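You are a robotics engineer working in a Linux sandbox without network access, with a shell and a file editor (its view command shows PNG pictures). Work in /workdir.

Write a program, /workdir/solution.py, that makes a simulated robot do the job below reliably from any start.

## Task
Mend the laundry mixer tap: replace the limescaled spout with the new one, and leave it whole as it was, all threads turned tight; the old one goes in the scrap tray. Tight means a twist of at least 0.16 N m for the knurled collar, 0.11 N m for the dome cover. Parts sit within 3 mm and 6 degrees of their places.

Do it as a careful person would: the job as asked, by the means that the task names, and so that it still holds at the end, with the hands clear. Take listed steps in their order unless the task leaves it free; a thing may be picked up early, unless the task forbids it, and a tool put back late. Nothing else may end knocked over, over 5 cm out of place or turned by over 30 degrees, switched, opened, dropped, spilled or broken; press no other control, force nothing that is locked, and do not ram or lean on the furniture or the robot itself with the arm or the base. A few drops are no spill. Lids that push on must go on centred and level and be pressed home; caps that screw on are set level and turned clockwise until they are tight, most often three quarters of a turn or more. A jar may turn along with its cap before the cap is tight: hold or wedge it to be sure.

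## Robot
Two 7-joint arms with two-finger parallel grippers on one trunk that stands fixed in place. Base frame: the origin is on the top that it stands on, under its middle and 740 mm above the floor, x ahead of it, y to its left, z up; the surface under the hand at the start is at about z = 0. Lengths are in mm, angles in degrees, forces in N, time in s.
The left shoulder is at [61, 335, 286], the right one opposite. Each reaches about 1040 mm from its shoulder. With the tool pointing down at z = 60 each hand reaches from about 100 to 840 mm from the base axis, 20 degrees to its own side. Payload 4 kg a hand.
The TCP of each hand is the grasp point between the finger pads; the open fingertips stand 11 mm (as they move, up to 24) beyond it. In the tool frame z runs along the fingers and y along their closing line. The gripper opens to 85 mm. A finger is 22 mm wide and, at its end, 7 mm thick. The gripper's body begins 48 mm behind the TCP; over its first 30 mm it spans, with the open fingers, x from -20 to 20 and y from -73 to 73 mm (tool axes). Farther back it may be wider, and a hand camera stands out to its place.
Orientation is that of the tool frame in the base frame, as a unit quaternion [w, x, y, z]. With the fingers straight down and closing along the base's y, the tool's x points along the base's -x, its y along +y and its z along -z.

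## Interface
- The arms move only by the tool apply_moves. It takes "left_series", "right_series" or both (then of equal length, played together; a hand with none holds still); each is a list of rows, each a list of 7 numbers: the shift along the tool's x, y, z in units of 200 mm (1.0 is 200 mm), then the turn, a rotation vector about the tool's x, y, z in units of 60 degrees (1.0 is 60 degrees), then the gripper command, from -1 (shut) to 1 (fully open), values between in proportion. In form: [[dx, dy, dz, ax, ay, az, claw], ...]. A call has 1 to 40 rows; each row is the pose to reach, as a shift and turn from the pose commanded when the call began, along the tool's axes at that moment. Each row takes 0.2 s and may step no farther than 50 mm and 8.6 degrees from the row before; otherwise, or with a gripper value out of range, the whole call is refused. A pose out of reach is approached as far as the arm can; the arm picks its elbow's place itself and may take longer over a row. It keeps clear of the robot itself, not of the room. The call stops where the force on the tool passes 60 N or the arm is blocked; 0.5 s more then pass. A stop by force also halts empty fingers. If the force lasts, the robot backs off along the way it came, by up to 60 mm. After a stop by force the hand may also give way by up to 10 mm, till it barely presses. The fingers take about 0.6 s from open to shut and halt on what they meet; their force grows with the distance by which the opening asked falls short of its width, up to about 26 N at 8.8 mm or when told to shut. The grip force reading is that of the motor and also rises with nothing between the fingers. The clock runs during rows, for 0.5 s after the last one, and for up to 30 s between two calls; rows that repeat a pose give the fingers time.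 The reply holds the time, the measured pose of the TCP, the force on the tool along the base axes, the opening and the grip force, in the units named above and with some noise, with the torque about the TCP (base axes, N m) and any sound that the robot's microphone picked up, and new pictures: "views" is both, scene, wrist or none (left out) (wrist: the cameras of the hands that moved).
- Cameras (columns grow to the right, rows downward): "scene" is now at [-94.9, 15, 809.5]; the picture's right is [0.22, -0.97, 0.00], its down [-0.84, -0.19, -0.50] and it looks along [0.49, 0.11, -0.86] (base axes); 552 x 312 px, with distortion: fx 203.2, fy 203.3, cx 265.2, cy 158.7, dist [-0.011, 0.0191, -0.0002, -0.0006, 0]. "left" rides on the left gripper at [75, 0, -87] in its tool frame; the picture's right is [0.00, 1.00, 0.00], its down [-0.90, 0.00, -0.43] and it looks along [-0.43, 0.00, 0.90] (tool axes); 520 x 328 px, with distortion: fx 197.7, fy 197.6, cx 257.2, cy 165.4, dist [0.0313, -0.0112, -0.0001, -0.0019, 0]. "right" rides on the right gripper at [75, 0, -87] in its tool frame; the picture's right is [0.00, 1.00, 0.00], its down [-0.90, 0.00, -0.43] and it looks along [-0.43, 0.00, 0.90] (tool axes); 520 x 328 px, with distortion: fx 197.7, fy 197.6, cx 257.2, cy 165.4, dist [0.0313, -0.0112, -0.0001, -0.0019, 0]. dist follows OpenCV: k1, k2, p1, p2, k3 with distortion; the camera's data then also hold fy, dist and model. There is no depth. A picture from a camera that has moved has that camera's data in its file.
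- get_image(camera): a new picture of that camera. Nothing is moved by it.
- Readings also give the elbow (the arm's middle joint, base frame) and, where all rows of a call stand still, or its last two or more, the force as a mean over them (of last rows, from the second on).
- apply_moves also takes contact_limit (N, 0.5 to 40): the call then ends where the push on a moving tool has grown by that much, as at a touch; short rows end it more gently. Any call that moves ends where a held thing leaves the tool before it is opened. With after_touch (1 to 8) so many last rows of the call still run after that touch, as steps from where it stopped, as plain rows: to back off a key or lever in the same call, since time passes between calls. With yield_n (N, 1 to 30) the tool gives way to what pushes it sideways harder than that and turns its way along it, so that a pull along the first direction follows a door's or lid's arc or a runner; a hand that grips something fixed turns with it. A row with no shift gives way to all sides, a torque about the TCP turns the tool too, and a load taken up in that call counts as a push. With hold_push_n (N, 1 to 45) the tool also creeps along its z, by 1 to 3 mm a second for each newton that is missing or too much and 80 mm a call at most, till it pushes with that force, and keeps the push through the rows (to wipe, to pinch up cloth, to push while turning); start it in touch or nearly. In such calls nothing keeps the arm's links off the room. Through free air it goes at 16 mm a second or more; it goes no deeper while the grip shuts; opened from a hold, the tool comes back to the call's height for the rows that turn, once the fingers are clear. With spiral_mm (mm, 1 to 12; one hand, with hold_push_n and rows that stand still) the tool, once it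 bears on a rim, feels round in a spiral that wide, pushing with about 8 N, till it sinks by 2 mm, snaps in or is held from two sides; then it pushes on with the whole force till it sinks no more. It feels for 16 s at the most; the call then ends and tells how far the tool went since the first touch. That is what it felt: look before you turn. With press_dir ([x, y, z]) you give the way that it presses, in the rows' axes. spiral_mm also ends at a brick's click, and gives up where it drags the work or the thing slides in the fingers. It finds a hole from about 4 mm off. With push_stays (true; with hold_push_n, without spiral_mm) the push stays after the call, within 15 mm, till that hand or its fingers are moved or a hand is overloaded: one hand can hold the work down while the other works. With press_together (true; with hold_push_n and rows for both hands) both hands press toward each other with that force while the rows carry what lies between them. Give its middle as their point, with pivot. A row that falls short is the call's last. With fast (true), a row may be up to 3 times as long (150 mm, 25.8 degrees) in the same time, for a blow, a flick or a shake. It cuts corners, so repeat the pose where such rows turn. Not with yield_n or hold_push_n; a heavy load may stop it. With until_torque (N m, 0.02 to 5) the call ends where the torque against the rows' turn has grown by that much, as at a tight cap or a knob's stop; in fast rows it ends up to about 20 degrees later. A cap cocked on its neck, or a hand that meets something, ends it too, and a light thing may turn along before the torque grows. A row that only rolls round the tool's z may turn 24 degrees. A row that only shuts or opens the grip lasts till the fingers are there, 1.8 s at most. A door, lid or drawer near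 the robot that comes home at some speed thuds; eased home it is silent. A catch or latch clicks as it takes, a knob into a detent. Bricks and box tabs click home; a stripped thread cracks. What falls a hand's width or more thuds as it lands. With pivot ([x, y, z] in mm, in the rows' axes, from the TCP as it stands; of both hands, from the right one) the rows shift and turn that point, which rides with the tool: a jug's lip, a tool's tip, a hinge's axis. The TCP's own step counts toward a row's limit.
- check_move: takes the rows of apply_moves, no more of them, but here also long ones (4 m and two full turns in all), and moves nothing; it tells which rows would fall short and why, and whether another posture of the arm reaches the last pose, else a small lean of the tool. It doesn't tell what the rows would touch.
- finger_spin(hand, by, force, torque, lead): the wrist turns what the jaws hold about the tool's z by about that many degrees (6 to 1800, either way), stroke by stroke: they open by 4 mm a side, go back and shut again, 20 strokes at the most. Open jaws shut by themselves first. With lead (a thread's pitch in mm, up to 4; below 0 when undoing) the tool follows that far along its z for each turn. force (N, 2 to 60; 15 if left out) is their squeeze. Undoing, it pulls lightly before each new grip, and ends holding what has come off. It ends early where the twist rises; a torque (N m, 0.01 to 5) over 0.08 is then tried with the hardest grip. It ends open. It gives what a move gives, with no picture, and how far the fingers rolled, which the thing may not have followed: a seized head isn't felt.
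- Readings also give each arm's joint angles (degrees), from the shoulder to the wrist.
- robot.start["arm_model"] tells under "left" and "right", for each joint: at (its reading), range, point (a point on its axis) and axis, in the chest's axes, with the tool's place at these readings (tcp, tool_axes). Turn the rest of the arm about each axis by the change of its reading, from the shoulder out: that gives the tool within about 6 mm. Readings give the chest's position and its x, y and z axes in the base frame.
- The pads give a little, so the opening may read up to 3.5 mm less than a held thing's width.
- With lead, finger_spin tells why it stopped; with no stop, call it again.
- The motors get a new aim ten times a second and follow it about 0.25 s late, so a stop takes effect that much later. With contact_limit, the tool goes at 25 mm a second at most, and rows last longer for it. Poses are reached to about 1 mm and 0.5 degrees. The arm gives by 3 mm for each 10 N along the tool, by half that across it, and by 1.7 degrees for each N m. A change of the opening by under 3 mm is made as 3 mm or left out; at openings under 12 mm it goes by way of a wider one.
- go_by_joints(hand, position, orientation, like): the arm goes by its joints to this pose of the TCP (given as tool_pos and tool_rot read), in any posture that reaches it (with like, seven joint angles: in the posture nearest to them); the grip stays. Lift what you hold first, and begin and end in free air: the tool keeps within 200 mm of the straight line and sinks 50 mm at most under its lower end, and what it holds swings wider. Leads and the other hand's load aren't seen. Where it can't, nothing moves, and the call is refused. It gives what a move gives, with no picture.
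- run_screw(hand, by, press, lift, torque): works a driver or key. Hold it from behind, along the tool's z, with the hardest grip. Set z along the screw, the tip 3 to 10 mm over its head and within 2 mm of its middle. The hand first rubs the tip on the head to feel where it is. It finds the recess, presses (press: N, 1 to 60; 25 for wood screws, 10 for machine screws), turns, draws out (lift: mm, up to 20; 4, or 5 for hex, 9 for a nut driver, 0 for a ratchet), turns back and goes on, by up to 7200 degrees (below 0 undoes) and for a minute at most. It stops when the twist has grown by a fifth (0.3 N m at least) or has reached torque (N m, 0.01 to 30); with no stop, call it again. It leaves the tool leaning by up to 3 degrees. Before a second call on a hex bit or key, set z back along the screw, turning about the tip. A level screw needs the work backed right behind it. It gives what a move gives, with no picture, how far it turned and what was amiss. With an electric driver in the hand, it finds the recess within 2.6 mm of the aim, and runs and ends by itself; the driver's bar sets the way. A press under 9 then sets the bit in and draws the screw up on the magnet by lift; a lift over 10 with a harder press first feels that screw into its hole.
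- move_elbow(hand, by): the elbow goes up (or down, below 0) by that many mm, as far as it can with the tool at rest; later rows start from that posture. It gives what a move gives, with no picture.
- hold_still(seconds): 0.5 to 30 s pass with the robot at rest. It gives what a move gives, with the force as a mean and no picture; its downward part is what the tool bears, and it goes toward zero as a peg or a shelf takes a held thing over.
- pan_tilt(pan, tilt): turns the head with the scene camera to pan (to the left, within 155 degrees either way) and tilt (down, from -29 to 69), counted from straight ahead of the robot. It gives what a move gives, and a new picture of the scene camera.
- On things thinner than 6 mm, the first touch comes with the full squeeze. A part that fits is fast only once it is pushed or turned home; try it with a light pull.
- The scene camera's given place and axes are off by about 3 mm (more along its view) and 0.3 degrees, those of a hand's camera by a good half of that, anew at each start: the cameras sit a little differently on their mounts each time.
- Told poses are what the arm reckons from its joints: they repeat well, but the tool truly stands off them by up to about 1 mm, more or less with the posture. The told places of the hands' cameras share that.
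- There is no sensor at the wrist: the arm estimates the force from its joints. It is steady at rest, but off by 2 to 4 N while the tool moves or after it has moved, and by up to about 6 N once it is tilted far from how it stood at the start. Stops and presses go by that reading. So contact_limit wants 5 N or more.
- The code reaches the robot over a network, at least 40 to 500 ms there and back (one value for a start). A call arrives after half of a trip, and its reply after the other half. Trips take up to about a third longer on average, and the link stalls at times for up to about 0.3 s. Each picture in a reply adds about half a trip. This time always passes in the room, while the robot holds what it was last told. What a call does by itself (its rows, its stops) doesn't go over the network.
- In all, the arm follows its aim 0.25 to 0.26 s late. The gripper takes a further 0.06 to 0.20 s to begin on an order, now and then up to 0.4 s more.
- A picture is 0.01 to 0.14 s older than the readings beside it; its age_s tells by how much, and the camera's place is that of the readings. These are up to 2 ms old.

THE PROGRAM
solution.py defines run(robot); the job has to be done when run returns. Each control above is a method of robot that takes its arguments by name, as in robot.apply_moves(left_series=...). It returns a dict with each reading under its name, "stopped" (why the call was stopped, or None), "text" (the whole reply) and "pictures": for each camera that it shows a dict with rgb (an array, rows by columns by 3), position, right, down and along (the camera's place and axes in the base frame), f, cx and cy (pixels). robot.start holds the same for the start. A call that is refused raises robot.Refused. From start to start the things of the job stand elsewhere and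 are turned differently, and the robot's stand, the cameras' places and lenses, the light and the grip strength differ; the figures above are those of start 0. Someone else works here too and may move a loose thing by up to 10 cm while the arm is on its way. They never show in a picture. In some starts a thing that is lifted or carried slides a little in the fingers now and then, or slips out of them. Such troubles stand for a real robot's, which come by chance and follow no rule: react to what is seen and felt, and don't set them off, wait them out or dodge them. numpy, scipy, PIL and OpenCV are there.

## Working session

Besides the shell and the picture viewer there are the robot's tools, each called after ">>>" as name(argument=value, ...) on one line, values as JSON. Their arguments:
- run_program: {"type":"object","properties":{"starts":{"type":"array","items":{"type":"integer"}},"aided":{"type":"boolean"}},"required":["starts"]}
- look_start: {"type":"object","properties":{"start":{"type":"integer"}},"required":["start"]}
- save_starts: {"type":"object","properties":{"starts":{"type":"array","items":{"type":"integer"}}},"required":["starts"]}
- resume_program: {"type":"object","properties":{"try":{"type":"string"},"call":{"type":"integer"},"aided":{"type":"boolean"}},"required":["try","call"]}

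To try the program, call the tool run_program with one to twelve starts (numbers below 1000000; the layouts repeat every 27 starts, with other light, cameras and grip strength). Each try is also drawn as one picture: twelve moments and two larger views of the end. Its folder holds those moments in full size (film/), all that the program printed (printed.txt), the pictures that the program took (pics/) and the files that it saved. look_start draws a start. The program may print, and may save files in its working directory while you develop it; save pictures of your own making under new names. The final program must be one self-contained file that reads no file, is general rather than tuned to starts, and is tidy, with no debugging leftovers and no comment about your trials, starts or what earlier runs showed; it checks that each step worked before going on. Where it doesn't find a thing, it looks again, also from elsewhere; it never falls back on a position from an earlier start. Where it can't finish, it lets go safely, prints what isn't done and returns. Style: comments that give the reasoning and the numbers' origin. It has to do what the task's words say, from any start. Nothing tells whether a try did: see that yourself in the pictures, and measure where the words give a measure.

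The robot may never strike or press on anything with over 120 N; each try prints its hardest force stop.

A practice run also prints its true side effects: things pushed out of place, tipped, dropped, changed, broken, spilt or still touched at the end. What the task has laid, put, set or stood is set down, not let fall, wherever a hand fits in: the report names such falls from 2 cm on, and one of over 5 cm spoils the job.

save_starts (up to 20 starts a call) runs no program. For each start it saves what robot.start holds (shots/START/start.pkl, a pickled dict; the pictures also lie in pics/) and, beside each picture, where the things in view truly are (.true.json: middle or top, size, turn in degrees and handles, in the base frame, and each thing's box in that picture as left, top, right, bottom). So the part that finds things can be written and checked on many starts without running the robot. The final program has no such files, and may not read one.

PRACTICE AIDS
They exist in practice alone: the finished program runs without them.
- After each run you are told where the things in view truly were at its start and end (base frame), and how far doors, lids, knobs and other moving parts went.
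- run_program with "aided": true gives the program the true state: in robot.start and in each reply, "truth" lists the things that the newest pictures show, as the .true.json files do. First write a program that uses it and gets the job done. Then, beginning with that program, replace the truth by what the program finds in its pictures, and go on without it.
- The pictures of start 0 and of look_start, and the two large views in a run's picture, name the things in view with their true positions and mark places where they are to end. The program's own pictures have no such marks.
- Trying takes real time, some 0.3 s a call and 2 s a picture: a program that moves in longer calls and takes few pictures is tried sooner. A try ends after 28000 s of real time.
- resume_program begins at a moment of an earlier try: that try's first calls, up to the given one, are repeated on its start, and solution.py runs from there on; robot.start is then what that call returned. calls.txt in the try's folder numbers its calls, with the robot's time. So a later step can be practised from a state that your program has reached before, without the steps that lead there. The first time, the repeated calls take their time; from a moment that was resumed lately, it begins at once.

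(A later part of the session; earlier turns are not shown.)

```bash
cd /workdir; cat src/a_head.py src/b_view.py
```

```text
"""Mend the laundry mixer tap.

The tap is a stack on one upright axis: from the top a snap-on handle, a screwed dome cover, a
screwed collar, a loose glide ring and the spout's sleeve. The program takes the four small parts
off and lays them on free spots, puts the old spout in the tray, slides the new one on, and builds
the stack up again. Things are found by matching their outlines to edges in the pictures; heights
and tightness are felt. Whatever slips out of the fingers is sought, set upright and taken again.

Lengths are in mm, angles in degrees, forces in N. The table top is z = 0. Sizes of the tap and its
parts are measured on the things themselves; those of the robot come from its description.
"""
import functools
from dataclasses import dataclass

import cv2
import numpy as np
from scipy.spatial.transform import Rotation

UP = np.array([0.0, 0.0, 1.0])
CAMERA_OFFSET = 75.0    # of a hand's camera, along the tool's x
WRIST = 310.0           # from the TCP back to the wrist joint, by the arm's model
PLATE_TOP = 50.0        # the tap stands in the middle of a plate of 150 x 210
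SLEEVE_ON_TAP = 78.5    # height of a seated spout's lower rim
SLEEVE_ON_STAND = 20.0
STEM_TOP = 189.0        # the square stem is the top of the bare tap
TRAY_FLOOR = 4.0        # the tray is 270 x 160 with walls 28 high
PITCH = 1.3             # of both threads
CLEAR_Z = 250.0         # a TCP this high has its fingertips above the handle, which ends at 210
LOOK_Z = 300.0          # and this high above the standing leaflet, which ends at 265
SLIDE = 9.0             # how far a thing may have slid in the fingers and still count as seated


class Trouble(Exception):
    """A step did not work."""


class Lost(Trouble):
    """A thing is no longer where it was, and has to be sought round the given place."""

    def __init__(self, text, near):
        super().__init__(text)
        self.near = near


# ---------------------------------------------------------------- geometry

def wrap(angle):
    return (angle + 180.0) % 360.0 - 180.0


def along(heading):
    a = np.radians(heading)
    return np.array([np.cos(a), np.sin(a), 0.0])


def heading_of(v):
    return float(np.degrees(np.arctan2(v[1], v[0])))


def at(xy, z):
    return np.array([xy[0], xy[1], z], float)


def apart(a, b):
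    """Distance as seen from above."""
    return np.linalg.norm((a - b)[..., :2], axis=-1)


def best(options):
    """The option whose first item, its merit, is highest."""
    return max(options, key=lambda option: option[0])


def turned(rotvec):
    return Rotation.from_rotvec(rotvec, degrees=True).as_matrix()


def rotvec_of(R):
    return Rotation.from_matrix(R).as_rotvec(degrees=True)


def tip_length(opening):
    """How far the fingertips stand beyond the TCP: they swing on links of 57 mm, from 11 when open to 24."""
    return np.sqrt(57.15 ** 2 - (opening / 2 - 5.3) ** 2) - 32.2


@dataclass
class Pose:
    p: np.ndarray
    R: np.ndarray

    @staticmethod
    def level(p, heading=0.0):
        return Pose(np.asarray(p, float), turned(heading * UP))

    def __matmul__(self, other):
        return Pose(self.p + self.R @ other.p, self.R @ other.R)

    def inverse(self):
        return Pose(-self.R.T @ self.p, self.R.T)

    def place(self, points):
        return self.p + np.asarray(points, float) @ self.R.T

    def raised_to(self, z):
        return Pose(at(self.p, z), self.R)

    def shifted(self, by):
        return Pose(self.p + by, self.R)

    def spun(self, angle):
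        """Turned on the spot about the vertical."""
        return Pose(self.p, turned(angle * UP) @ self.R)

    @property
    def heading(self):
        return heading_of(self.R[:, 0])

    @property
    def tilt(self):
        return float(np.degrees(np.arccos(np.clip(self.R[2, 2], -1, 1))))

    @property
    def rest(self):
        """Height and attitude alone, without place and heading."""
        return Pose(self.p * UP, self.spun(-self.heading).R)


def flat(z):
    return Pose.level(z * UP)


def tool_axes(heading, lean=(0, 0, 0)):
    """The tool pointing down with its camera toward the heading, then leaned by a rotation vector."""
    x = along(heading)
    return np.column_stack([x, np.cross(-UP, x), -UP]) @ turned(lean)


def heading_and_lean(R):
    """The inverse of tool_axes."""
    axis = np.cross(-UP, R[:, 2])
    size = np.linalg.norm(axis)
    lean = axis / max(size, 1e-9) * np.degrees(np.arctan2(size, -R[2, 2]))
    upright = turned(-lean) @ R
    return heading_of(upright[:, 0]), upright.T @ lean


def hand(p, heading, lean=(0, 0, 0)):
    return Pose(np.asarray(p, float), tool_axes(heading, lean))


def camera_over(p, z, heading):
    """The tool pose that has the camera straight above p, where a wrong height does not shift what it sees."""
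    return hand(at(p, z) - CAMERA_OFFSET * along(heading), heading)


# ---------------------------------------------------------------- pictures

# Brightness, red over green and green over blue. On logarithms the last two hardly change in a shadow.
CHANNELS = np.float32([[1 / 3, 1.5, 0], [1 / 3, -1.5, 1.5], [1 / 3, 0, -1.5]])


class View:
    """A picture with its camera. The mount corrects the camera's told place: a shift and a turn in its own axes."""

    def __init__(self, picture, opening=None, mount=(0.0,) * 6):
        self.picture, self.mount = picture, np.asarray(mount)
        self.axes = np.array([picture["right"], picture["down"], picture["along"]], float)
        self.position = np.array(picture["position"], float)
        self.rgb = cv2.GaussianBlur(np.asarray(picture["rgb"], np.float32), (0, 0), 0.7)
        self.plain = (self.rgb + 15) @ CHANNELS     # 15 grey levels keep the grain of dark areas from counting
        self.colour = np.log(self.rgb + 15) @ CHANNELS
        self.clear = np.zeros(self.rgb.shape[:2], np.float32)
        self.clear[3:-3, 3:-3] = 1
        if opening is not None:     # a hand's camera has the fingers and the palm in the lower half of its picture
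            rows, columns = np.indices(self.clear.shape)
            beside = abs(columns - picture["cx"]) > 0.75 * opening - 2
            self.clear[(rows > picture["cy"] + 18) & beside | (rows > picture["cy"] + 115)] = 0

    def project(self, points, mount=None):
        """Array indices (column, row) of points; the told centre counts from a pixel's corner, hence the 0.5."""
        mount = self.mount if mount is None else mount
        local = ((points - self.position) @ self.axes.T - mount[:3]) @ turned(mount[3:])
        x, y = np.moveaxis(local[..., :2] / np.maximum(local[..., 2:], 1.0), -1, 0)
        pic = self.picture
        k1, k2, p1, p2, k3 = pic.get("dist", np.zeros(5))
        r2 = np.minimum(x * x + y * y, 3.0)     # beyond the picture's corners the polynomial would fold back
        radial = 1 + r2 * (k1 + r2 * (k2 + r2 * k3))
        u = x * radial + 2 * p1 * x * y + p2 * (r2 + 2 * x * x)
        v = y * radial + 2 * p2 * x * y + p1 * (r2 + 2 * y * y)
        return np.stack([u * pic["f"] + pic["cx"], v * pic.get("fy", pic["f"]) + pic["cy"]], -1) - 0.5

    @staticmethod
    def read(image, pixels):
        where = np.clip(np.atleast_3d(pixels.T).T, -9, 9999).astype(np.float32)
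        values = cv2.remap(image, where, None, cv2.INTER_LINEAR)
        return values.reshape(pixels.shape[:-1] + image.shape[2:])

    def sees(self, pixels):
        return self.read(self.clear, pixels) > 0.99


class Chart:
    """A level square grid on which pictures are laid, so that shapes at its height have their true size."""

    def __init__(self, centre, radius, cell):
        self.cell, self.half = cell, int(radius / cell)
        steps = cell * np.arange(-self.half, self.half + 1)
        self.points = at(centre, 0) + np.stack(np.meshgrid(steps, steps, [0.0], indexing="ij"), -1)[:, :, 0]

    def lay(self, view, image, z):
        pixels = view.project(self.points + z * UP)
        return view.read(image, pixels), view.sees(pixels)

    def blend(self, views, image_of, z):
        laid = [self.lay(view, image_of(view), z) for view in views]
        return sum(values * seen for values, seen in laid) / np.maximum(sum(seen for _, seen in laid), 1)

    def edges(self, views, z):
        """Edges as complex numbers of twice their direction, so that light on dark counts like dark on light.

        A step of 5 % a cell counts half and no step more than 1: chrome's highlights must not outweigh its rim.
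        """
        total, count = 0j, 0
        for view in views:
            colour, seen = self.lay(view, view.colour, z)
            dx, dy = (cv2.Sobel(colour, cv2.CV_32F, *order) / 8 for order in ((0, 1), (1, 0)))
            slope = dx + 1j * dy
            seen = cv2.erode(seen.astype(np.uint8), np.ones((3, 3)))
            total = total + seen * (slope ** 2).sum(-1) / ((abs(slope) ** 2).sum(-1) + 0.05 ** 2)
            count = count + seen
        return (total / np.maximum(count, 1)).astype(np.complex64)

    def peaks(self, scores, headings, count):
        """The best places, at least 20 mm apart, in one chart of scores for each heading."""
        top, which = scores.max(0), scores.argmax(0)
        for _ in range(count):
            index = np.unravel_index(top.argmax(), top.shape)
            yield float(top[index]), Pose.level(self.points[index], headings[which[index]])
            top = np.where(apart(self.points, self.points[index]) < 20, -1.0, top)

    def box_means(self, values, length, width, heading):
        reach = int(np.hypot(length, width) / 2 / self.cell) + 1
        x, y = self.cell * (np.indices((2 * reach + 1,) * 2) - reach)
        c, s, _ = along(heading)
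        inside = np.minimum(length / 2 - abs(c * x + s * y), width / 2 - abs(c * y - s * x))
        box = np.clip(inside / self.cell + 0.5, 0, 1)
        return cv2.filter2D(values.astype(np.float32), -1, box / box.sum(), borderType=cv2.BORDER_CONSTANT)


# An outline is a function of the eye's place in a thing's own frame. It gives the edges that show
# from there as an array of samples, each a point and the edge's direction at it.

def rim(radius, z, count=40):
    outward = np.array([along(a) for a in np.arange(count) * 360 / count])
    return np.stack([radius * outward + z * UP, np.cross(UP, outward)], 1)


def facing(samples, eye):
    """Which samples of a rim lie on the side of its wall that is turned to the eye."""
    points = samples[:, 0, :2]
    return points @ eye[:2] > (points ** 2).sum(1)


def line(a, b, count):
    a, b = np.array(a, float), np.array(b, float)
    points = a + np.outer((np.arange(count) + 0.5) / count, b - a)
    return np.stack([points, np.tile((b - a) / np.linalg.norm(b - a), (count, 1))], 1)


def oblong(half_x, half_y, z, count, trim=0):
    corners = [(half_x * x, half_y * y, z) for x, y in ((1, 1), (-1, 1), (-1, -1), (1, -1))]
    return np.concatenate([line(corners[k - 1], corners[k], count)[trim:count - trim] for k in range(4)])


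def rod(a, b, radii, eye, count):
    """The two sides of a rod; radii is one number, or one for each axis if the rod is flat."""
    axis = line(a, b, count)
    side = np.cross(axis[:, 1], eye - axis[:, 0]) * radii
    side = radii * side / np.linalg.norm(side, axis=1, keepdims=True)
    return np.concatenate([axis + sign * np.stack([side, 0 * side], 1) for sign in (1, -1)])


def band(outer, inner, height, eye):
    """A matt ring from above: where a wall shows, the edge against the ground is at its foot."""
    outside, inside = rim(outer, height), rim(inner, height)
    outside[facing(outside, eye), 0, 2] = 0
    inside[~facing(inside, eye), 0, 2] = 0
    return np.concatenate([outside, inside])


def drum(radius, height, eye):
    """A cylinder from its side."""
    rims = np.concatenate([rim(radius, 0), rim(radius, height)])
    return np.concatenate([rims[facing(rims, eye)], rod((0, 0, 0), (0, 0, height), radius, eye, int(height / 5))])


def search(views, outline, centre, radius, rests, headings=(0,), cell=2.0, count=1):
    """Try an outline at every place round the centre, in each rest and heading; the best (score, pose) come first.

    Each sample reads the edges on a chart at its own height, so views from different places only
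    agree on a pose whose height is right. A score of 1 means a clear edge at every sample.
    """
    shapes = [outline(rest.inverse().place(1e4 * UP)) @ rest.R.T + [rest.p, 0 * UP] for rest in rests]
    extent = max(apart(samples[:, 0], 0).max() for samples in shapes)
    chart, inner = Chart(centre, radius + extent + 2 * cell, cell), Chart(centre, radius, cell)
    edges_at = functools.cache(lambda z: chart.edges(views, z))
    size, found = 2 * inner.half + 1, []
    for rest, samples in zip(rests, shapes):
        scores = np.zeros((len(headings), size, size), np.float32)
        for score, heading in zip(scores, headings):
            points, tangents = np.moveaxis(samples @ turned(heading * UP).T, 1, 0)
            corners = np.round(points[:, :2] / cell).astype(int) + chart.half - inner.half
            levels = 2 * cell * np.round(points[:, 2] / (2 * cell))
            weights = -(tangents[:, 0] - 1j * tangents[:, 1]) ** 2
            for (i, j), z, weight in zip(corners, levels, (weights / abs(weights).sum()).astype(np.complex64)):
                score += (edges_at(z)[i:i + size, j:j + size] * weight).real
        found += [(score, pose @ rest) for score, pose in inner.peaks(scores, headings, count)]
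    return sorted(found, key=lambda option: -option[0])


def fit(views, outline, pose, spread, mount_spread=(0,) * 6, reaches=(3, 2, 1.5, 1.5)):
    """Draw an outline onto the nearest edges, to a fraction of a pixel.

    The spreads tell how far the pose (shift and turn, base axes) and the camera's mount may be off;
    0 holds a value. In each round the edges are sought within one of the reaches (pixels). Gives the
    pose, its support (the share of samples that end on an edge) and the change of the mount.
    """
    sigma = np.r_[spread, mount_spread].astype(float)
    free = np.flatnonzero(sigma)

    def posed(x):
        return Pose(pose.p + x[:3], turned(x[3:6]) @ pose.R)

    def pixels(view, x, points):
        return view.project(posed(x).place(points), view.mount + x[6:])

    x = np.zeros(12)
    for reach in reaches:
        rows, misses, strengths = [], [], []
        for view in views:
            points, tangents = np.moveaxis(outline(posed(x).inverse().place(view.position)), 1, 0)
            here = pixels(view, x, points)
            normal = (pixels(view, x, points + tangents) - here) @ [[0, 1], [-1, 0]]
            normal /= np.maximum(np.linalg.norm(normal, axis=1, keepdims=True), 1e-9)
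            offsets = np.arange(-reach, reach + 0.01, 0.125)
            probes = here[:, None] + offsets[:, None] * normal[:, None]
            half = 0.6 * normal[:, None]
            before, after = view.read(view.plain, probes - half), view.read(view.plain, probes + half)
            step = np.linalg.norm(after - before, axis=-1) / np.maximum(after[..., :1].mean(1), 15)
            peak = (step * np.exp(-0.5 * (offsets / (1.5 * reach)) ** 2)).argmax(1)
            strength = step[np.arange(len(peak)), peak] * (abs(offsets[peak]) < reach)
            slopes = [((pixels(view, x + 0.1 * np.eye(12)[k], points) - here) * normal).sum(1) / 0.1 for k in free]
            seen = view.sees(here)
            rows.append(np.transpose(slopes)[seen])
            misses.append(offsets[peak][seen])
            strengths.append(strength[seen])
        J, miss, strength = map(np.concatenate, (rows, misses, strengths))
        trust = strength ** 2 / (strength ** 2 + 0.08 ** 2)     # wood grain makes steps of well under 8 %
        prior, change = 1 / sigma[free] ** 2, np.zeros(len(free))
        for _ in range(5):      # least squares in which samples that caught a foreign edge lose their weight
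            weight = trust / (1 + ((miss - J @ change) / (0.4 * reach)) ** 2)
            change = np.linalg.solve((J.T * weight) @ J + np.diag(prior), (J.T * weight) @ miss - prior * x[free])
        x[free] += change
    support = (trust * (abs(miss - J @ change) < 1.0)).sum() / max(len(miss), 20)
    return posed(x), float(support), x[6:]
```

```bash
cd /workdir; cat src/b_things.py src/c_arm.py
```

```text
# ---------------------------------------------------------------- the things
# A part's own frame has its origin in the middle of its lower rim and x along its lever or tube.
# Upright chrome walls mirror the table and show no edge, so chrome outlines keep to the faces' rims.

def steep(eye):
    """Whether the eye sees a face of the thing rather than its side."""
    return abs(eye[2]) > 0.7 * np.hypot(eye[0], eye[1])


def plate_outline(_eye):
    return oblong(74.7, 104.7, PLATE_TOP, 30)


def screwed_plate_outline(eye):
    screws = [rim(3.7, PLATE_TOP + 0.5, 12) + [[x, y, 0], 0 * UP] for x in (-55, 55) for y in (-75, 75)]
    return np.concatenate([plate_outline(eye), *screws])


def stem_outline(_eye):
    return oblong(4.5, 4.5, STEM_TOP, 8, trim=1)


def sleeve_outline(eye):
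    if not steep(eye):
        return drum(23.8, 52, eye)
    near = 52 * (eye[2] > 0)
    return np.concatenate([rim(23.8, near), rim(20.2, near)])


def tube_outline(eye, radius=8.7):
    """The tube is 21 thick, but in chrome only 17.4 of that show."""
    return rod((35, 0, 31.4), (140, 0, 63.5), radius, eye, 30)


def spout_outline(eye, radius=8.7):
    outlet = [] if steep(eye) else [rod((160, 0, 58), (169, 0, 34), radius, eye, 5)]
    return np.concatenate([sleeve_outline(eye), tube_outline(eye, radius), *outlet])


def handle_outline(eye):
    """The hub has a red and a blue dot on its top and the square socket below."""
    lever = rod((25, 0, 23.5), (97, 0, 37.5), np.array([2.5, 8.3, 2.5]), eye, 18)
    if not steep(eye):
        return np.concatenate([drum(22.5, 26, eye), lever])
    end = line((98, -7, 38.5), (98, 7, 38.5), 6)
    if eye[2] < 0:
        return np.concatenate([rim(22.5, 0), oblong(4.8, 4.8, 0, 3), lever, end])
    dots = [rim(2.7, 27, 8) + [[6.3, y, 0], 0 * UP] for y in (-5.1, 5.1)]
    return np.concatenate([rim(22, 23)[3:-2], *dots, lever, end])


def dome_outline(eye):
    if not steep(eye):
        return drum(24, 13, eye)
    return np.concatenate([rim(23, 11), rim(12, 18)] if eye[2] > 0 else [rim(24, 0), rim(19.5, 0), rim(12, 18)])


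def collar_outline(eye):
    return band(23.7, 19.5, 12, eye)


def ring_outline(eye):
    return band(25, 20.5, 8, eye)


def tube_grip(roll):
    """A spout's tube taken 65 mm out, near the centre of mass, with the camera over the sleeve.

    The tube is round, so the hand may roll about it to gain reach. It lies 9 mm beyond the TCP, on the pads.
    """
    R = tool_axes(180) @ turned(roll * np.array([0.956, 0.0, 0.292]))
    return Pose(np.array([65.0, 0.0, 40.5]) - 9 * R[:, 2], R)


@dataclass(eq=False)
class Thing:
    name: str
    outline: object
    grip: Pose          # the tool's pose in the thing's frame when it is taken for work
    width: float        # between the pads in that grip
    length: float       # how far its lever or tube stands out; 0 if it is round
    height: float
    lies: tuple         # pitch and roll of the ways it can lie on a flat top, the upright one first
    pinch: tuple        # a place for the fingers that leaves room for the other hand's grip
    seat: float         # height of its lower rim on the tap
    turns: int = 0      # of its thread

    @property
    def grip_z(self):
        return self.grip.p[2]

    def depth(self, R):
        """How far its lowest point is below its origin in this attitude."""
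        return -(self.outline(R.T @ [0, 1e4, 0])[:, 0] @ R[2]).min()

    def rests(self, grounds=(0,), leans=(0,)):
        """Its lies on grounds of these heights, and with one end raised or lowered by these angles."""
        attitudes = [turned([0, pitch + lean, 0]) @ turned([roll, 0, 0]) for pitch, roll in self.lies for lean in leans]
        return [Pose((z + self.depth(R)) * UP, R) for R in attitudes for z in grounds]

    def headings(self, leaning=False):
        return np.arange(0, 360, 5 if self.length else 45 if leaning else 360)


def small_part(name, outline, width, height, margin, seat, turns=0, lies=((0, 0),)):
    """A round part is taken by its wall, with the fingertips a margin above its lower rim and what lies below."""
    grip = hand((margin + tip_length(width)) * UP, 90)
    return Thing(name, outline, grip, width, 0, height, lies, (0, 0, height / 2), seat, turns)


def spout(name, radius):
    lies = ((12, 0), (5, 90), (5, -90), (-8, 180))
    outline = functools.partial(spout_outline, radius=radius)
    return Thing(name, outline, tube_grip(0), 21, 182, 78, lies, (112, 0, 55), SLEEVE_ON_TAP)


HANDLE = Thing("handle", handle_outline, hand((4 + tip_length(45)) * UP, 180), 45, 98, 40,
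               lies=((0, 0), (8, 90), (8, -90), (-6, 180)), pinch=(58, 0, 30), seat=171)
DOME = small_part("dome cover", dome_outline, 48, 18, 2.0, seat=151, turns=2, lies=((0, 0), (0, 180)))
COLLAR = small_part("collar", collar_outline, 47, 12, 1.5, seat=139, turns=3)
RING = small_part("glide ring", ring_outline, 50, 8, 1.2, seat=130.5)
PARTS = (HANDLE, DOME, COLLAR, RING)
OLD_SPOUT, NEW_SPOUT = spout("old spout", 10.5), spout("new spout", 8.7)


def warmth(view):
    return view.colour[..., 1] + view.colour[..., 2]


def redness(view):
    """1 on the tray, whose red over green is at least 0.75 where that of wood is below 0.55."""
    return np.clip((view.colour[..., 1] - 0.55 - 0.5 * view.colour[..., 2]) / 0.2, 0, 1)


def woodness(view):
    """1 on the table, which is the warmest large area whatever the light; grey things are 0.65 less warm."""
    table = np.percentile(warmth(view)[(view.clear > 0) & (redness(view) == 0) & (view.rgb[..., 0] > 60)], 90)
    share = 1 - (table - warmth(view)) / 0.65
    glare = np.clip((view.rgb[..., 0] - 235) / 15, 0, 1)      # sunlit wood burns out and loses its colour
    return np.maximum(np.clip((share - 0.35) / 0.3, 0, 1), glare) * (1 - redness(view))


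def yellowness(view):
    return view.colour[..., 2]


def shown(views, image_of, pose, points):
    """The mean of an image at some points of a thing."""
    values = []
    for view in views:
        pixels = view.project(pose.place(points))
        values.append(view.read(image_of(view), pixels)[view.sees(pixels)])
    values = np.concatenate(values)
    return float(values.mean()) if len(values) else 0.0


def stands_out(views, pose, inside, around):
    """How well a grey thing with wood round it is seen here; this tells it from the leaflet's drawings."""
    grey = 1 - shown(views, woodness, pose, inside) - shown(views, redness, pose, inside)
    return grey * shown(views, woodness, pose, around)


def is_brass(views, pose):
    """The collar is yellower than any ground, by 0.4 than wood; the other parts are less so or the same."""
    wall, ground = (shown(views, yellowness, pose, rim(radius, z)[:, 0]) for radius, z in ((21.6, 11), (36, 0)))
    return wall - ground > 0.15


# Each finder's bound lies about midway between the scores of the right thing and of a wrong one.

def find_plate(views):
    border = plate_outline(None)[:, 0]
    found = search(views, plate_outline, (400, 0), 450, [flat(0)], np.arange(0, 180, 4), cell=5.0, count=12)
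    score, pose = best((score * stands_out(views, pose, border * [0.8, 0.85, 1], border * [1.25, 1.15, 1]), pose)
                       for score, pose in found)
    LOG('PLATE', round(score, 2), pose)
    return pose if score > 0.25 else None


def find_tray(views, centre, radius):
    chart, headings = Chart(centre, radius + 160, 4.0), np.arange(0, 180, 3)
    evidence = chart.blend(views, lambda view: redness(view) - woodness(view), 18)
    scores = np.array([chart.box_means(evidence, 270, 160, heading) for heading in headings])
    score, pose = next(chart.peaks(scores, headings, 1))
    LOG('TRAY', round(score, 2), pose)
    return pose.raised_to(TRAY_FLOOR) if score > 0.45 else None


def find_stand(views, centre, radius):
    """The new spout on its wooden stand."""
    tube = line((40, 0, 43), (130, 0, 70), 10)[:, 0]
    board = np.concatenate([line((30, y, 0), (130, y, 0), 10)[:, 0] for y in (-30, 30)])
    found = search(views, spout_outline, centre, radius, [flat(SLEEVE_ON_STAND)], np.arange(0, 360, 4), 2.5, 6)
    score, pose = best((score * (0.4 + 0.6 * stands_out(views, pose, tube, board)), pose) for score, pose in found)
    LOG('SPOUT', round(score, 2), pose)
    return pose if score > 0.35 else None


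def find_again(view, thing, pose):
    """The exact pose of a thing in a close picture, or None if it no longer lies within 10 mm of the given one."""
    headings = pose.heading + (np.arange(-6, 7, 2) if thing.length else np.zeros(1))
    _, pose = search([view], thing.outline, pose.p, 10, [pose.rest], headings, cell=1.0)[0]
    pose, support, _ = fit([view], thing.outline, pose, [2, 2, 0, 0, 0, 3 * bool(thing.length)])
    LOG('NADIR', thing.name, round(support, 2), pose)
    return pose if support > 0.38 else None


# ---------------------------------------------------------------- one arm

class Arm:
    """Moves in the base frame. The pose last commanded is kept as aim, heading and lean.

    The heading is not wrapped: the last joint turns 175 degrees either way from the bearing, the
    direction from the shoulder to the tool, so the way round to a new heading matters.
    """

    def __init__(self, robot, side):
        self.robot, self.side = robot, side
        self.sign = 1 if side == "left" else -1
        self.shoulder = np.array([61.0, 335.0 * self.sign, 286.0])
        self.holding = None                         # the opening at which it took what it holds
        self.mount, self.axis = np.zeros(6), None   # its camera's correction, and the tap's axis as it sees it
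        self.read(robot.start)
        self.claw = min(1.0, self.opening / 42.5 - 1)
        self.take_bearings()

    def read(self, reply):
        def get(key):
            return np.array(reply[f"{self.side}_{key}"], float)

        w, x, y, z = get("tool_rot")
        self.R = Rotation.from_quat([x, y, z, w]).as_matrix()
        self.pos, self.force, self.moment = get("tool_pos"), get("ft_force"), get("moment")
        self.joints, self.opening, self.text = get("joint angles"), float(get("opening")), reply["text"]

    def adopt(self):
        """Take the measured pose as the commanded one, as the robot does after a stop."""
        self.aim = self.pos.copy()
        heading, self.lean = heading_and_lean(self.R)
        self.heading += wrap(heading - self.heading)

    def take_bearings(self):
        self.heading = self.bearing(self.pos) - self.sign * self.joints[6]
        self.adopt()

    def check_hold(self):
        if self.holding and (self.opening < max(self.holding - 5, 1.5) or "left the tool" in self.text):
            self.holding = None
            raise Lost("it slipped out of the fingers", self.pos)

    @property
    def pose(self):
        return Pose(self.pos, self.R)

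    def bearing(self, p):
        return heading_of(p - self.shoulder)

    def unwound(self, pose):
        heading, lean = heading_and_lean(pose.R)
        bearing = self.bearing(pose.p)
        return pose.p, bearing + wrap(heading - bearing), lean

    def strain(self, pose):
        """0 for an easy pose, infinite out of reach. The wrist gets from 245 to 730 mm away from the shoulder."""
        span = np.linalg.norm(pose.p - WRIST * pose.R[:, 2] - self.shoulder)
        roll = abs(self.unwound(pose)[1] - self.bearing(pose.p))
        return abs(span - 480) / 240 + (roll / 160) ** 3 if 256 < span < 715 else np.inf

    def within_reach(self, p):
        """The nearest place at that height which a tool pointing down reaches, away from the arm's own foot."""
        farthest = np.sqrt(710 ** 2 - (p[2] + WRIST - self.shoulder[2]) ** 2)
        return at(self.shoulder, p[2]) + np.clip(apart(p, self.shoulder), 220, farthest) * along(self.bearing(p))

    def reaches(self, route):
        """Whether the robot itself says that it can follow these poses."""
        stations = [(self.aim, self.heading, self.lean)]
        for pose in route:
            last, goal = stations[-1], self.unwound(pose)
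            n = int(abs(goal[1] - last[1]) // 60) + 1
            stations += [self._between(last, goal, k / n) for k in range(1, n + 1)]
        try:
            return "fall short" not in self.robot.check_move(**self._rows(stations[1:]))["text"]
        except self.robot.Refused:
            return False

    @staticmethod
    def _between(a, b, share):
        return tuple(u + share * (v - u) for u, v in zip(a, b))

    def _rows(self, stations):
        back = tool_axes(self.heading, self.lean).T
        rows = [[*(back @ (p - self.aim) / 200), *(rotvec_of(back @ tool_axes(heading, lean)) / 60), self.claw]
                for p, heading, lean in stations]
        return {self.side + "_series": rows}

    def _play(self, stations, **options):
        reply = self.robot.apply_moves(**self._rows(stations), **options)
        self.read(reply)
        start, (self.aim, self.heading, self.lean) = self.aim, stations[-1]
        stop = reply["stopped"] or ("out of reach" if "out of reach" in self.text else None)
        way = self.aim - start
        if stop and "on the row's line" in self.text and way @ way > 0.01:
            self.aim = start + way * ((self.pos - start) @ way) / (way @ way)
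        elif stop:
            self.adopt()
        self.check_hold()
        return stop

    def move(self, p=None, heading=None, lean=None, step=35.0, turn=8.0, **options):
        """A straight move in rows of at most step mm and turn degrees. Gives why it stopped early, or None."""
        start = (self.aim, self.heading, self.lean)
        goal = tuple(old if new is None else new for old, new in zip(start, (p, heading, lean)))
        angle = abs(goal[1] - self.heading) + np.linalg.norm(goal[2] - self.lean)
        n = max(1, int(np.ceil(max(np.linalg.norm(goal[0] - self.aim) / step, angle / turn))))
        speeds = np.r_[0.3, 0.7, np.ones(n - 1), 0.7, 0.3] if step > 15 and n > 1 else np.ones(n)
        stations = [self._between(start, goal, share) for share in np.cumsum(speeds) / speeds.sum()]
        per_call = int(min(40, 170 * n / max(angle, 1.0)))      # a row's rotation vector has to stay under 180
        for k in range(0, len(stations), per_call):
            stop = self._play(stations[k:k + per_call], **options)
            if stop:
                return stop
        return None

    def go(self, pose):
        stop = self.move(*self.unwound(pose))
        if stop:
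            raise Trouble(f"the {self.side} arm did not arrive: {stop}")
        self.aim = self.aim + 0.15 * (self.pos - self.aim)      # so that the kept aim cannot drift from the robot's

    def rise(self, z):
        """Straight up, and toward the shoulder only where the reach runs out."""
        for height in (min(z, 120), z):
            goal = at(self.aim, height)
            if not np.isfinite(self.strain(Pose(goal, self.R))):
                goal = self.within_reach(goal)
            elif height < z and np.isfinite(self.strain(Pose(at(goal, z), self.R))):
                continue
            if self.aim[2] < height - 1 and self.move(goal):
                raise Trouble(f"the {self.side} arm could not rise")

    def lift_elbow(self):
        """The elbow sinks sideways as the wrist turns to and fro; high up it is clear of the room."""
        if abs(self.joints[2]) > 45:
            self.read(self.robot.move_elbow(hand=self.side, by=250))
            self.check_hold()

    def travel(self, pose, z=CLEAR_Z):
        """Up to z, across, and down to the pose."""
        self.rise(z)
        self.lift_elbow()
        self.go(pose.raised_to(max(z, pose.p[2])))
        self.lift_elbow()
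        if pose.p[2] < z - 1:
            self.go(pose)

    def swing(self, pose):
        """By the joints, with the elbow up, for turns that the wrist could not follow in a straight move."""
        x, y, z, w = Rotation.from_matrix(pose.R).as_quat()
        like = [-self.sign * self.bearing(pose.p - WRIST * pose.R[:, 2]), 10, 0, 100, 0, 70, 0]
        self.read(self.robot.go_by_joints(hand=self.side, position=list(pose.p), orientation=[w, x, y, z], like=like))
        self.take_bearings()
        self.check_hold()

    def line_up(self, pose):
        """Come down the last 8 mm to a pose, taking out on the way what the arm stands off sideways."""
        p, heading, lean = self.unwound(pose)
        self.move(p + 8 * UP, self.heading + wrap(heading - self.heading), lean, step=12)
        for above in (4.0, 0.0):
            self.move(p + above * UP - at(self.pos - self.aim, 0), step=12)

    def lower(self, z, step=2.0):
        """Down to z or till something bears, and gives the height. A brush stops a call too, so it tries again."""
        for _ in range(12):
            before = self.pos[2]
            if not self.move(at(self.aim, z), step=step, contact_limit=7) or before - self.pos[2] < 1:
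                break
            step = min(step, 2.0)
        self.aim[2] = self.pos[2]
        return self.pos[2]

    def wriggle(self):
        """Feel round for the bore with a thing that bears on an edge."""
        self._play([(self.aim, self.heading, self.lean)] * 2, hold_push_n=10, spiral_mm=3,
                   press_dir=list(self.R.T @ -UP))
        self.adopt()

    def look(self):
        return View(self.robot.get_image(camera=self.side)["pictures"][self.side], self.opening, self.mount)

    def jaws(self, opening):
        self.holding = None
        self.claw = float(np.clip(opening / 42.5 - 1, -1, 1))
        self._play([(self.aim, self.heading, self.lean)])

    def grasp(self, width, slack=3.5):
        """Shut the jaws, and tell whether they hold something that wide; the pads give by up to 3.5 mm."""
        self.jaws(0)
        self.holding = self.opening if abs(self.opening - width) < slack else None
        return bool(self.holding)
```

```bash
cd /workdir; cat src/d_job.py
```

```text
@dataclass
class Block:
    pose: Pose
    back: float
    front: float
    half_width: float
    top: float

    def distance(self, points):
        local = (points - self.pose.p) @ self.pose.R
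        dx = np.maximum(np.maximum(self.back - local[..., 0], local[..., 0] - self.front), 0)
        return np.hypot(dx, np.maximum(abs(local[..., 1]) - self.half_width, 0))


class Clutter:
    top = 270.0

    def __init__(self, views, centre, known):
        self.chart = Chart(centre, 600, 5.0)
        covered = self.chart.blend(views, woodness, 0) < 0.45
        covered &= np.min([block.distance(self.chart.points) for block in known], axis=0) > 30
        covered = cv2.morphologyEx(covered.astype(np.uint8), cv2.MORPH_OPEN, np.ones((4, 4)))
        self.room = cv2.distanceTransform(1 - covered, cv2.DIST_L2, 5) * self.chart.cell

    def distance(self, points):
        cells = (points - self.chart.points[0, 0])[..., 1::-1] / self.chart.cell
        return View.read(self.room, cells.reshape(-1, 2)).reshape(points.shape[:-1])


def room_for_hand(blocks, points, heading, opening=70):
    discs = [(0, 0, 45, 60), (75, 0, 30, 60)]
    for side in (-1, 1):
        discs += [(0, side * (opening / 2 + 4), 12, -25), (0, side * (opening / 2 + 15), 14, 10),
                  (0, side * 53, 22, 35)]
    room = np.full(points.shape[:-1], 100.0)
    for x, y, radius, underside in discs:
        centres = points + tool_axes(heading) @ [x, y, 0]
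        for block in blocks:
            below = points[..., 2] + underside < block.top + 5
            room = np.where(below, np.minimum(room, block.distance(centres) - radius), room)
    return room


def footprint(part, pose):
    if part is HANDLE:
        return Block(pose, -23, 98, 23, pose.p[2] + 40)
    return Block(pose, -25, 25, 25, pose.p[2] + part.height)


def tube_grip(roll):
    R = tool_axes(180) @ turned(roll * TUBE_AXIS)
    return Pose(TUBE_GRIP - 9 * R[:, 2], R)


ROLLS = (0, 6, -6, 12, -12, 18, -18, 24, -24)


class Job:
    def __init__(self, robot):
        self.robot = robot
        self.arms = [Arm(robot, "left"), Arm(robot, "right")]
        self.arm = None
        self.tap = self.tray = self.stand = self.clutter = None
        self.spots, self.laid = {}, {}

    # ---- finding the way about

    def park(self, arm):
        place = np.array([300.0, 440.0 * arm.sign, 420.0])
        arm.travel(hand(place, arm.bearing(place)), z=max(arm.aim[2], 330))

    def use(self, arm):
        if self.arm not in (None, arm):
            self.park(self.arm)
        self.arm = arm
        if arm.axis is not None:
            self.tap = Pose(arm.axis, self.tap.R)
        elif self.laid:
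            self.sight_stem()
        return arm

    def circle(self, centre, z, turns):
        arm, views = self.arm, []
        arm.rise(z)
        for turn in turns:
            arm.go(camera_over(centre, z, arm.bearing(centre) + turn))
            views.append(arm.look())
        return views

    def fit_plate(self, views, plate):
        _, plate = search(views, screwed_plate_outline, plate.p, 25, 0, plate.heading + np.arange(-6, 7), cell=1.5)[0]
        plate, support, mount = fit(views, screwed_plate_outline, plate, [2, 2, 0, 0, 0, 1], [1.5, 1.5, 2.5, .2, .2, .2])
        LOG('FITPLATE', round(support, 2), plate, np.round(mount, 2))
        if support < 0.45:
            return None
        self.arm.mount += mount
        return plate

    def sight_stem(self):
        for z in (260, 240):
            views = self.circle(self.tap.p, z, (-120, 0, 120))
            self.fit_plate(views, self.tap)
            _, tap = search(views, stem_outline, self.tap.p, 6, 0, [self.tap.heading], cell=0.75)[0]
            tap, support, mount = fit(views, stem_outline, tap, [1, 1, 0, 0, 0, 0], [1, 1, 0, 0, 0, 0])
            LOG('STEM', self.arm.side, round(support, 2), tap, np.round(mount, 2))
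            if support > 0.55:
                self.tap, self.arm.axis = tap, tap.p
                self.arm.mount += mount
                return
        raise Trouble("cannot see the tap's stem")

    def overviews(self):
        yield View(self.robot.get_image(camera="scene")["pictures"]["scene"])
        for pan, tilt in ((0, 60), (35, 55), (-35, 55), (0, 40)):
            yield View(self.robot.pan_tilt(pan=pan, tilt=tilt)["pictures"]["scene"])

    def survey(self):
        for arm in self.arms:
            self.park(arm)
        for overview in self.overviews():
            plate = find_plate([overview])
            if plate is None:
                continue
            self.use(min(self.arms, key=lambda arm: np.linalg.norm(arm.shoulder - plate.p)))
            views = self.circle(plate.p, 350, (-135, -45, 45, 135))
            plate = self.fit_plate(views, plate)
            if plate is not None:
                break
            self.park(self.arm)
        else:
            raise Trouble("cannot find the tap")
        _, lever = search(views, handle_outline, plate.p, 2, HANDLE.seat, (plate.heading, plate.heading + 180))[0]
        self.tap = Pose(plate.p, lever.R)
        LOG('TAP', round(_, 2), self.tap)
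        self.tray = find_tray(views + [overview], self.tap.p, 450) or self.hunt("scrap tray", find_tray, self.tap.p)
        glimpse = find_spout(views, self.tap.p, 400) or find_spout([overview], self.tap.p, 400) or self.tap
        self.stand = self.hunt("new spout", find_spout, at(glimpse.place([50, 0, 0]), 0))
        self.clutter = Clutter(views + [overview], self.tap.p, self.blocks())

    def hunt(self, name, find, near):
        steps = np.arange(-450, 451, 150.0)
        places = sorted((near + [x, y, 0] for x in steps for y in steps), key=lambda p: np.linalg.norm(p - near))
        for place in places:
            poses = {arm: hand(at(place, 300) - 20 * along(arm.bearing(place)), arm.bearing(place)) for arm in self.arms}
            arm = min(self.arms, key=lambda arm: arm.strain(poses[arm]) - 2 * (arm is self.arm))
            if np.isfinite(arm.strain(poses[arm])) and place[0] > 150:
                self.use(arm).travel(poses[arm], z=300)
                found = find([arm.look()], place, 160)
                if found is not None:
                    return found
        raise Trouble(f"cannot find the {name}")

    def blocks(self, without=None):
        blocks = [Block(self.tap, -75, 75, 105, PLATE_TOP), Block(self.tap, -25, 182, 25, 210),
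                  Block(self.tray, -135, 135, 80, 28), Block(self.stand, -45, 182, 40, 25),
                  Block(self.stand, -25, 182, 20, 100)]
        blocks += [footprint(part, pose) for part, pose in self.laid.items() if part is not without]
        return blocks + [self.clutter] * bool(self.clutter)

    def choose_spots(self, arm):
        steps = np.arange(-450, 451, 10.0)
        points = self.tap.place(np.stack(np.meshgrid(steps, steps, [0.0]), -1).reshape(-1, 3))
        reach = np.linalg.norm((points - arm.shoulder)[:, :2], axis=1)
        within = (reach > 280) & (reach < 670) & (points[:, 0] > 100)
        points, reach = points[within], reach[within]
        bearings = np.array([arm.bearing(p) for p in points])
        effort = (np.linalg.norm(points - self.tap.p, axis=1) + 3 * np.maximum(abs(reach - 470) - 120, 0)
                  + 3 * np.maximum(260 - np.linalg.norm(points, axis=1), 0)
                  + 6 * np.maximum(300 - np.linalg.norm(points - at(arm.shoulder * [1, -1, 1], 0), axis=1), 0))
        blocks, spots = self.blocks(), {}
        total = 300 * arm.strain(hand(at(self.tap.p, 200), self.tap.heading + 180))
        for part in PARTS:
            room = np.min([room_for_hand(blocks, points + part.grip_z * UP, h) for h in range(0, 360, 45)], axis=0)
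            options = []
            for heading in range(0, 360, 30) if part is HANDLE else (0,):
                cost, free = effort, room
                if part is HANDLE:
                    turn = abs(wrap(heading + 180 - bearings))
                    cost = np.where(turn < 100, cost + 0.3 * turn, np.inf)
                    free = np.min([room] + [b.distance(points + 85 * along(heading)) - 30 for b in blocks], axis=0)
                cost = np.where(free > 3, cost + 8 * np.maximum(25 - free, 0), np.inf)
                options.append((-cost.min(), Pose.level(points[cost.argmin()], heading)))
            gain, spots[part] = best(options)
            blocks.append(footprint(part, spots[part]))
            total -= gain
        return total, spots

    # ---- the small parts

    def over_tap(self, z, heading):
        return hand(at(self.tap.p, z), heading)

    def reach_down(self, pose, lead=20.0):
        self.arm.line_up(pose.shifted(lead * UP))
        return self.arm.lower(pose.p[2], step=4) < pose.p[2] + 1.5

    def slide_on(self, home):
        for _ in range(3):
            gap = self.arm.lower(home - 8, step=3) - home
            LOG('SEAT', round(gap, 1), np.round(self.arm.force, 1))
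            if gap < SLIDE:
                return True
            self.arm.wriggle()
        return self.arm.pos[2] - home < SLIDE

    def unscrew(self, part):
        arm = self.arm
        start, z = arm.heading, arm.aim[2]
        for stroke in range(1, 3 * part.turns + 7):
            if arm.move(at(arm.aim, z + stroke * PITCH / 3), start + 120, turn=12, step=10):
                raise Trouble(f"the {part.name} would not turn")
            if stroke >= 3 * part.turns - 1:
                low = arm.pos[2]
                arm.move(arm.aim + 2.5 * UP)
                if arm.pos[2] - low > 1.5:
                    return
                arm.move(arm.aim - 2.5 * UP)
            arm.jaws(part.width + 14)
            arm.move(heading=start, turn=12, step=10)
            arm.lift_elbow()
            if not arm.grasp(part.width):
                raise Trouble(f"lost hold of the {part.name}")
        raise Trouble(f"the {part.name} did not come free")

    def take_off(self, part):
        arm = self.arm
        heading = self.tap.heading + 180 if part is HANDLE else arm.bearing(self.tap.p) - 60 * bool(part.turns)
        grip = self.over_tap(part.seat + part.grip_z, heading)
        arm.travel(grip.raised_to(CLEAR_Z))
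        arm.jaws(part.width + 18)
        if not (self.reach_down(grip) and arm.grasp(part.width)):
            raise Trouble(f"could not take hold of the {part.name}")
        if part.turns:
            self.unscrew(part)
        if part is HANDLE:
            arm.move(arm.aim + 12 * UP, step=1)
        if arm.move(at(arm.aim, STEM_TOP + part.grip_z + 20), step=4, contact_limit=14):
            raise Trouble(f"the {part.name} stuck on the tap")

    def lay_down(self, part):
        arm, spot = self.arm, self.spots[part]
        heading = spot.heading + 180 if part is HANDLE else arm.bearing(spot.p)
        arm.travel(hand(at(spot.p, part.grip_z + 25), heading), z=STEM_TOP + part.grip_z + 20)
        gap = arm.lower(part.grip_z - 8) - part.grip_z
        LOG('LAID', part.name, round(gap, 1))
        arm.jaws(part.width + 18)
        self.laid[part] = spot
        arm.rise(100)

    def grip_heading(self, part, pose):
        arm, blocks, p = self.arm, self.blocks(without=part), pose.p + part.grip_z * UP
        headings = [pose.heading + 180] if part is HANDLE else arm.bearing(p) + np.arange(-120, 121, 15)

        def merit(heading):
            poses = hand(p, heading), camera_over(p, p[2] + 90, heading)
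            return min(min(room_for_hand(blocks, q.p, heading), 20) - arm.strain(q) for q in poses)

        return max(headings, key=merit)

    def pick_up(self, part):
        def find(views, centre, radius):
            return find_part(views[0], part, centre, radius)

        for _ in range(5):
            pose = self.laid[part] = self.hunt(part.name, find, self.laid[part].p)
            arm, heading = self.arm, self.grip_heading(part, pose)
            arm.jaws(part.width + 22)
            arm.travel(camera_over(pose.p, part.grip_z + 90, heading))
            view = arm.look()
            seen = find_part(view, part, pose.p, 12)
            if seen is None:
                continue
            pose, support, _ = fit([view], part.outline, seen, [2, 2, 0, 0, 0, 3 * (part is HANDLE)])
            LOG('NADIR', part.name, round(support, 2), pose)
            grip = hand(pose.p + part.grip_z * UP, pose.heading + 180 if part is HANDLE else heading)
            arm.go(grip.shifted(90 * UP))
            arm.go(grip.shifted(45 * UP))
            seen = find_part(arm.look(), part, pose.p, 12)
            if seen is None or np.linalg.norm(seen.p - pose.p) > 6:
                continue
            if self.reach_down(grip) and arm.grasp(part.width):
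                arm.rise(100)
                return
            arm.jaws(part.width + 22)
        raise Trouble(f"could not pick up the {part.name}")

    def put_on(self, part):
        arm = self.arm
        heading = self.tap.heading + 180 if part is HANDLE else arm.bearing(self.tap.p) + 60 * bool(part.turns)
        high = STEM_TOP + part.grip_z + 20
        arm.travel(self.over_tap(high, heading), z=high)
        arm.line_up(self.over_tap(high - 11, heading))
        DEV(self, part.name)
        if not self.slide_on(part.seat + part.grip_z + part.turns * PITCH):
            raise Trouble(f"the {part.name} would not go on")
        arm.jaws(part.width + 14)
        del self.laid[part]

    def tighten(self, part):
        arm = self.arm
        start = arm.bearing(self.tap.p) + 60
        for stroke in range(3 * part.turns + 7):
            z = part.seat + part.grip_z + max(0.0, (part.turns - stroke / 3) * PITCH)
            arm.move(at(self.tap.p, z), arm.heading + wrap(start - arm.heading), turn=12, step=10)
            arm.lift_elbow()
            if not arm.grasp(part.width):
                raise Trouble(f"lost hold of the {part.name}")
            end, twists = arm.heading - 120, [0.0]
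            if arm.move(at(self.tap.p, z - PITCH / 3), end, turn=12, step=10, until_torque=0.3):
                while twists[-1] < 0.55 and len(twists) < 12 and arm.heading > end - 20:
                    arm.move(heading=arm.heading - 4)
                    twists.append(arm.moment[2])
                LOG('TIGHT', part.name, stroke, np.round(twists, 2), round(arm.heading - end))
            arm.jaws(part.width + 14)
            if twists[-1] >= 0.55 or len(twists) > 8 and np.median(twists) > 0.35:
                return
        raise Trouble(f"the {part.name} did not get tight")

    def press_home(self):
        arm = self.arm
        arm.rise(CLEAR_Z)
        arm.jaws(0)
        arm.line_up(self.over_tap(235, arm.heading))
        arm.lower(210)
        touch = arm.pos[2]
        for _ in range(14):
            arm.move(arm.aim - 1.5 * UP)
            if "snap" in arm.text or arm.force[2] > 40:
                break
        LOG('SNAP', arm.force, touch, arm.pos, "snap" in arm.text)
        arm.rise(300)
        arm.jaws(85)

    # ---- the spouts

    def plan_spout(self, source, goals):
        options = []
        for arm in self.arms:
            for roll in ROLLS:
                for goal in goals:
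                    ends = source @ tube_grip(roll), goal @ tube_grip(roll)
                    route = [ends[0].raised_to(260), ends[0], ends[0].raised_to(260), ends[1].raised_to(260), ends[1]]
                    cost = max(arm.strain(pose) for pose in route) + abs(roll) / 12 - 0.3 * (arm is self.arm)
                    options.append((cost, arm, roll, goal, route))
        for cost, arm, roll, goal, route in sorted(options, key=lambda option: option[0]):
            if np.isfinite(cost):
                if self.arm not in (None, arm):
                    self.park(self.arm)
                    self.arm = None
                if arm.reaches(route):
                    LOG('PLAN', arm.side, roll, round(cost, 2), goal)
                    return self.use(arm), tube_grip(roll), goal
        raise Trouble("neither arm reaches")

    def on_tap(self, turn=0.0):
        return Pose.level(at(self.tap.p, SLEEVE_ON_TAP), self.tap.heading + turn)

    def in_tray(self):
        rest = Pose(np.array([-78.0, 0.0, 9.0]), turned([0, RESTING_PITCH, 0]))
        return [self.tray @ Pose.level([0, 0, 0], end) @ rest for end in (0, 180)]

    def take_tube(self, pose):
        self.arm.jaws(50)
        return self.reach_down(pose, 35) and self.arm.grasp(TUBE_WIDTH)

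    def scrap_old_spout(self):
        arm, grip, goal = self.plan_spout(self.on_tap(), self.in_tray())
        arm.travel((self.on_tap() @ grip).raised_to(CLEAR_Z))
        if not self.take_tube(self.on_tap() @ grip):
            raise Trouble("could not take hold of the old spout")
        if arm.move(at(arm.aim, 245), step=5, contact_limit=14):
            raise Trouble("the old spout stuck on the tap")
        arm.travel((goal @ grip).raised_to(260), z=260)
        self.tray = find_tray([arm.look(), next(self.overviews())], self.tray.p, 130) or self.tray
        pose = min(self.in_tray(), key=lambda g: abs(wrap(g.heading - goal.heading))) @ grip
        arm.travel(pose.shifted(35 * UP), z=260)
        gap = arm.lower(pose.p[2] - 15) - pose.p[2]
        LOG('TRAYZ', round(gap, 1))
        arm.jaws(45)
        arm.rise(CLEAR_Z)

    def held_spout(self, grip):
        view, expected = self.arm.look(), self.arm.pose @ grip.inverse()
        _, pose = best(search([view], sleeve_outline, expected.p, 6, expected.p[2] + dz, cell=0.5)[0]
                       for dz in range(-12, 7, 2))
        pose, support, _ = fit([view], sleeve_outline, Pose(pose.p, expected.R), [1, 1, 2, 0, 0, 0])
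        LOG('SLEEVE', round(_ is None or support, 2), np.round((expected.inverse() @ pose).p, 1))
        return pose.inverse() @ self.arm.pose if support > 0.45 else grip

    def fit_new_spout(self):
        arm, grip, _ = self.plan_spout(self.stand, [self.on_tap()])
        for z in (260, 150):
            arm.travel((self.stand @ grip).raised_to(z), z=260 if z == 260 else 0)
            view = arm.look()
            found = find_spout([view], self.stand.p, 110)
            self.stand, support, _ = fit([view], spout_outline, found, [3, 3, 0, 0, 0, 3])
            LOG('NEW', round(support, 2), self.stand)
        if not self.take_tube(self.stand @ grip):
            raise Trouble("could not take hold of the new spout")
        arm.move(arm.aim + 50 * UP, step=5)
        self.held_spout(grip)
        seat = self.on_tap(1.5)
        arm.travel((seat @ grip).raised_to(260), z=260)
        grip = self.held_spout(grip)
        arm.line_up(seat.raised_to(STEM_TOP - 10) @ grip)
        DEV(self, 'new spout')
        if not self.slide_on((seat @ grip).p[2]):
            raise Trouble("the new spout would not go on")
        arm.jaws(45)
        arm.rise(CLEAR_Z)

    def spout_turn(self):
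        self.arm.travel(camera_over(self.tap.p, CLEAR_Z, self.tap.heading + 180))
        pose, support, _ = fit([self.arm.look()], tube_outline, self.on_tap(), [0, 0, 0, 0, 0, 5], reaches=(8, 5, 3, 2, 1.5))
        LOG('TURN', round(support, 2), round(wrap(pose.heading - self.tap.heading), 1))
        DEV(self, 'new spout')

    def do(self):
        self.survey()
        (cost, self.spots), worker = min(((self.choose_spots(arm), arm) for arm in self.arms), key=lambda o: o[0][0])
        LOG('SPOTS', worker.side, round(cost), {k.name: v for k, v in self.spots.items()})
        for part in PARTS:
            self.use(worker)
            self.take_off(part)
            self.lay_down(part)
        self.scrap_old_spout()
        self.fit_new_spout()
        for part in PARTS[::-1]:
            self.use(worker)
            if part is HANDLE:
                self.spout_turn()
            self.pick_up(part)
            self.put_on(part)
            if part.turns:
                self.tighten(part)
        self.press_home()
        self.arm.look()
        self.park(self.arm)
```

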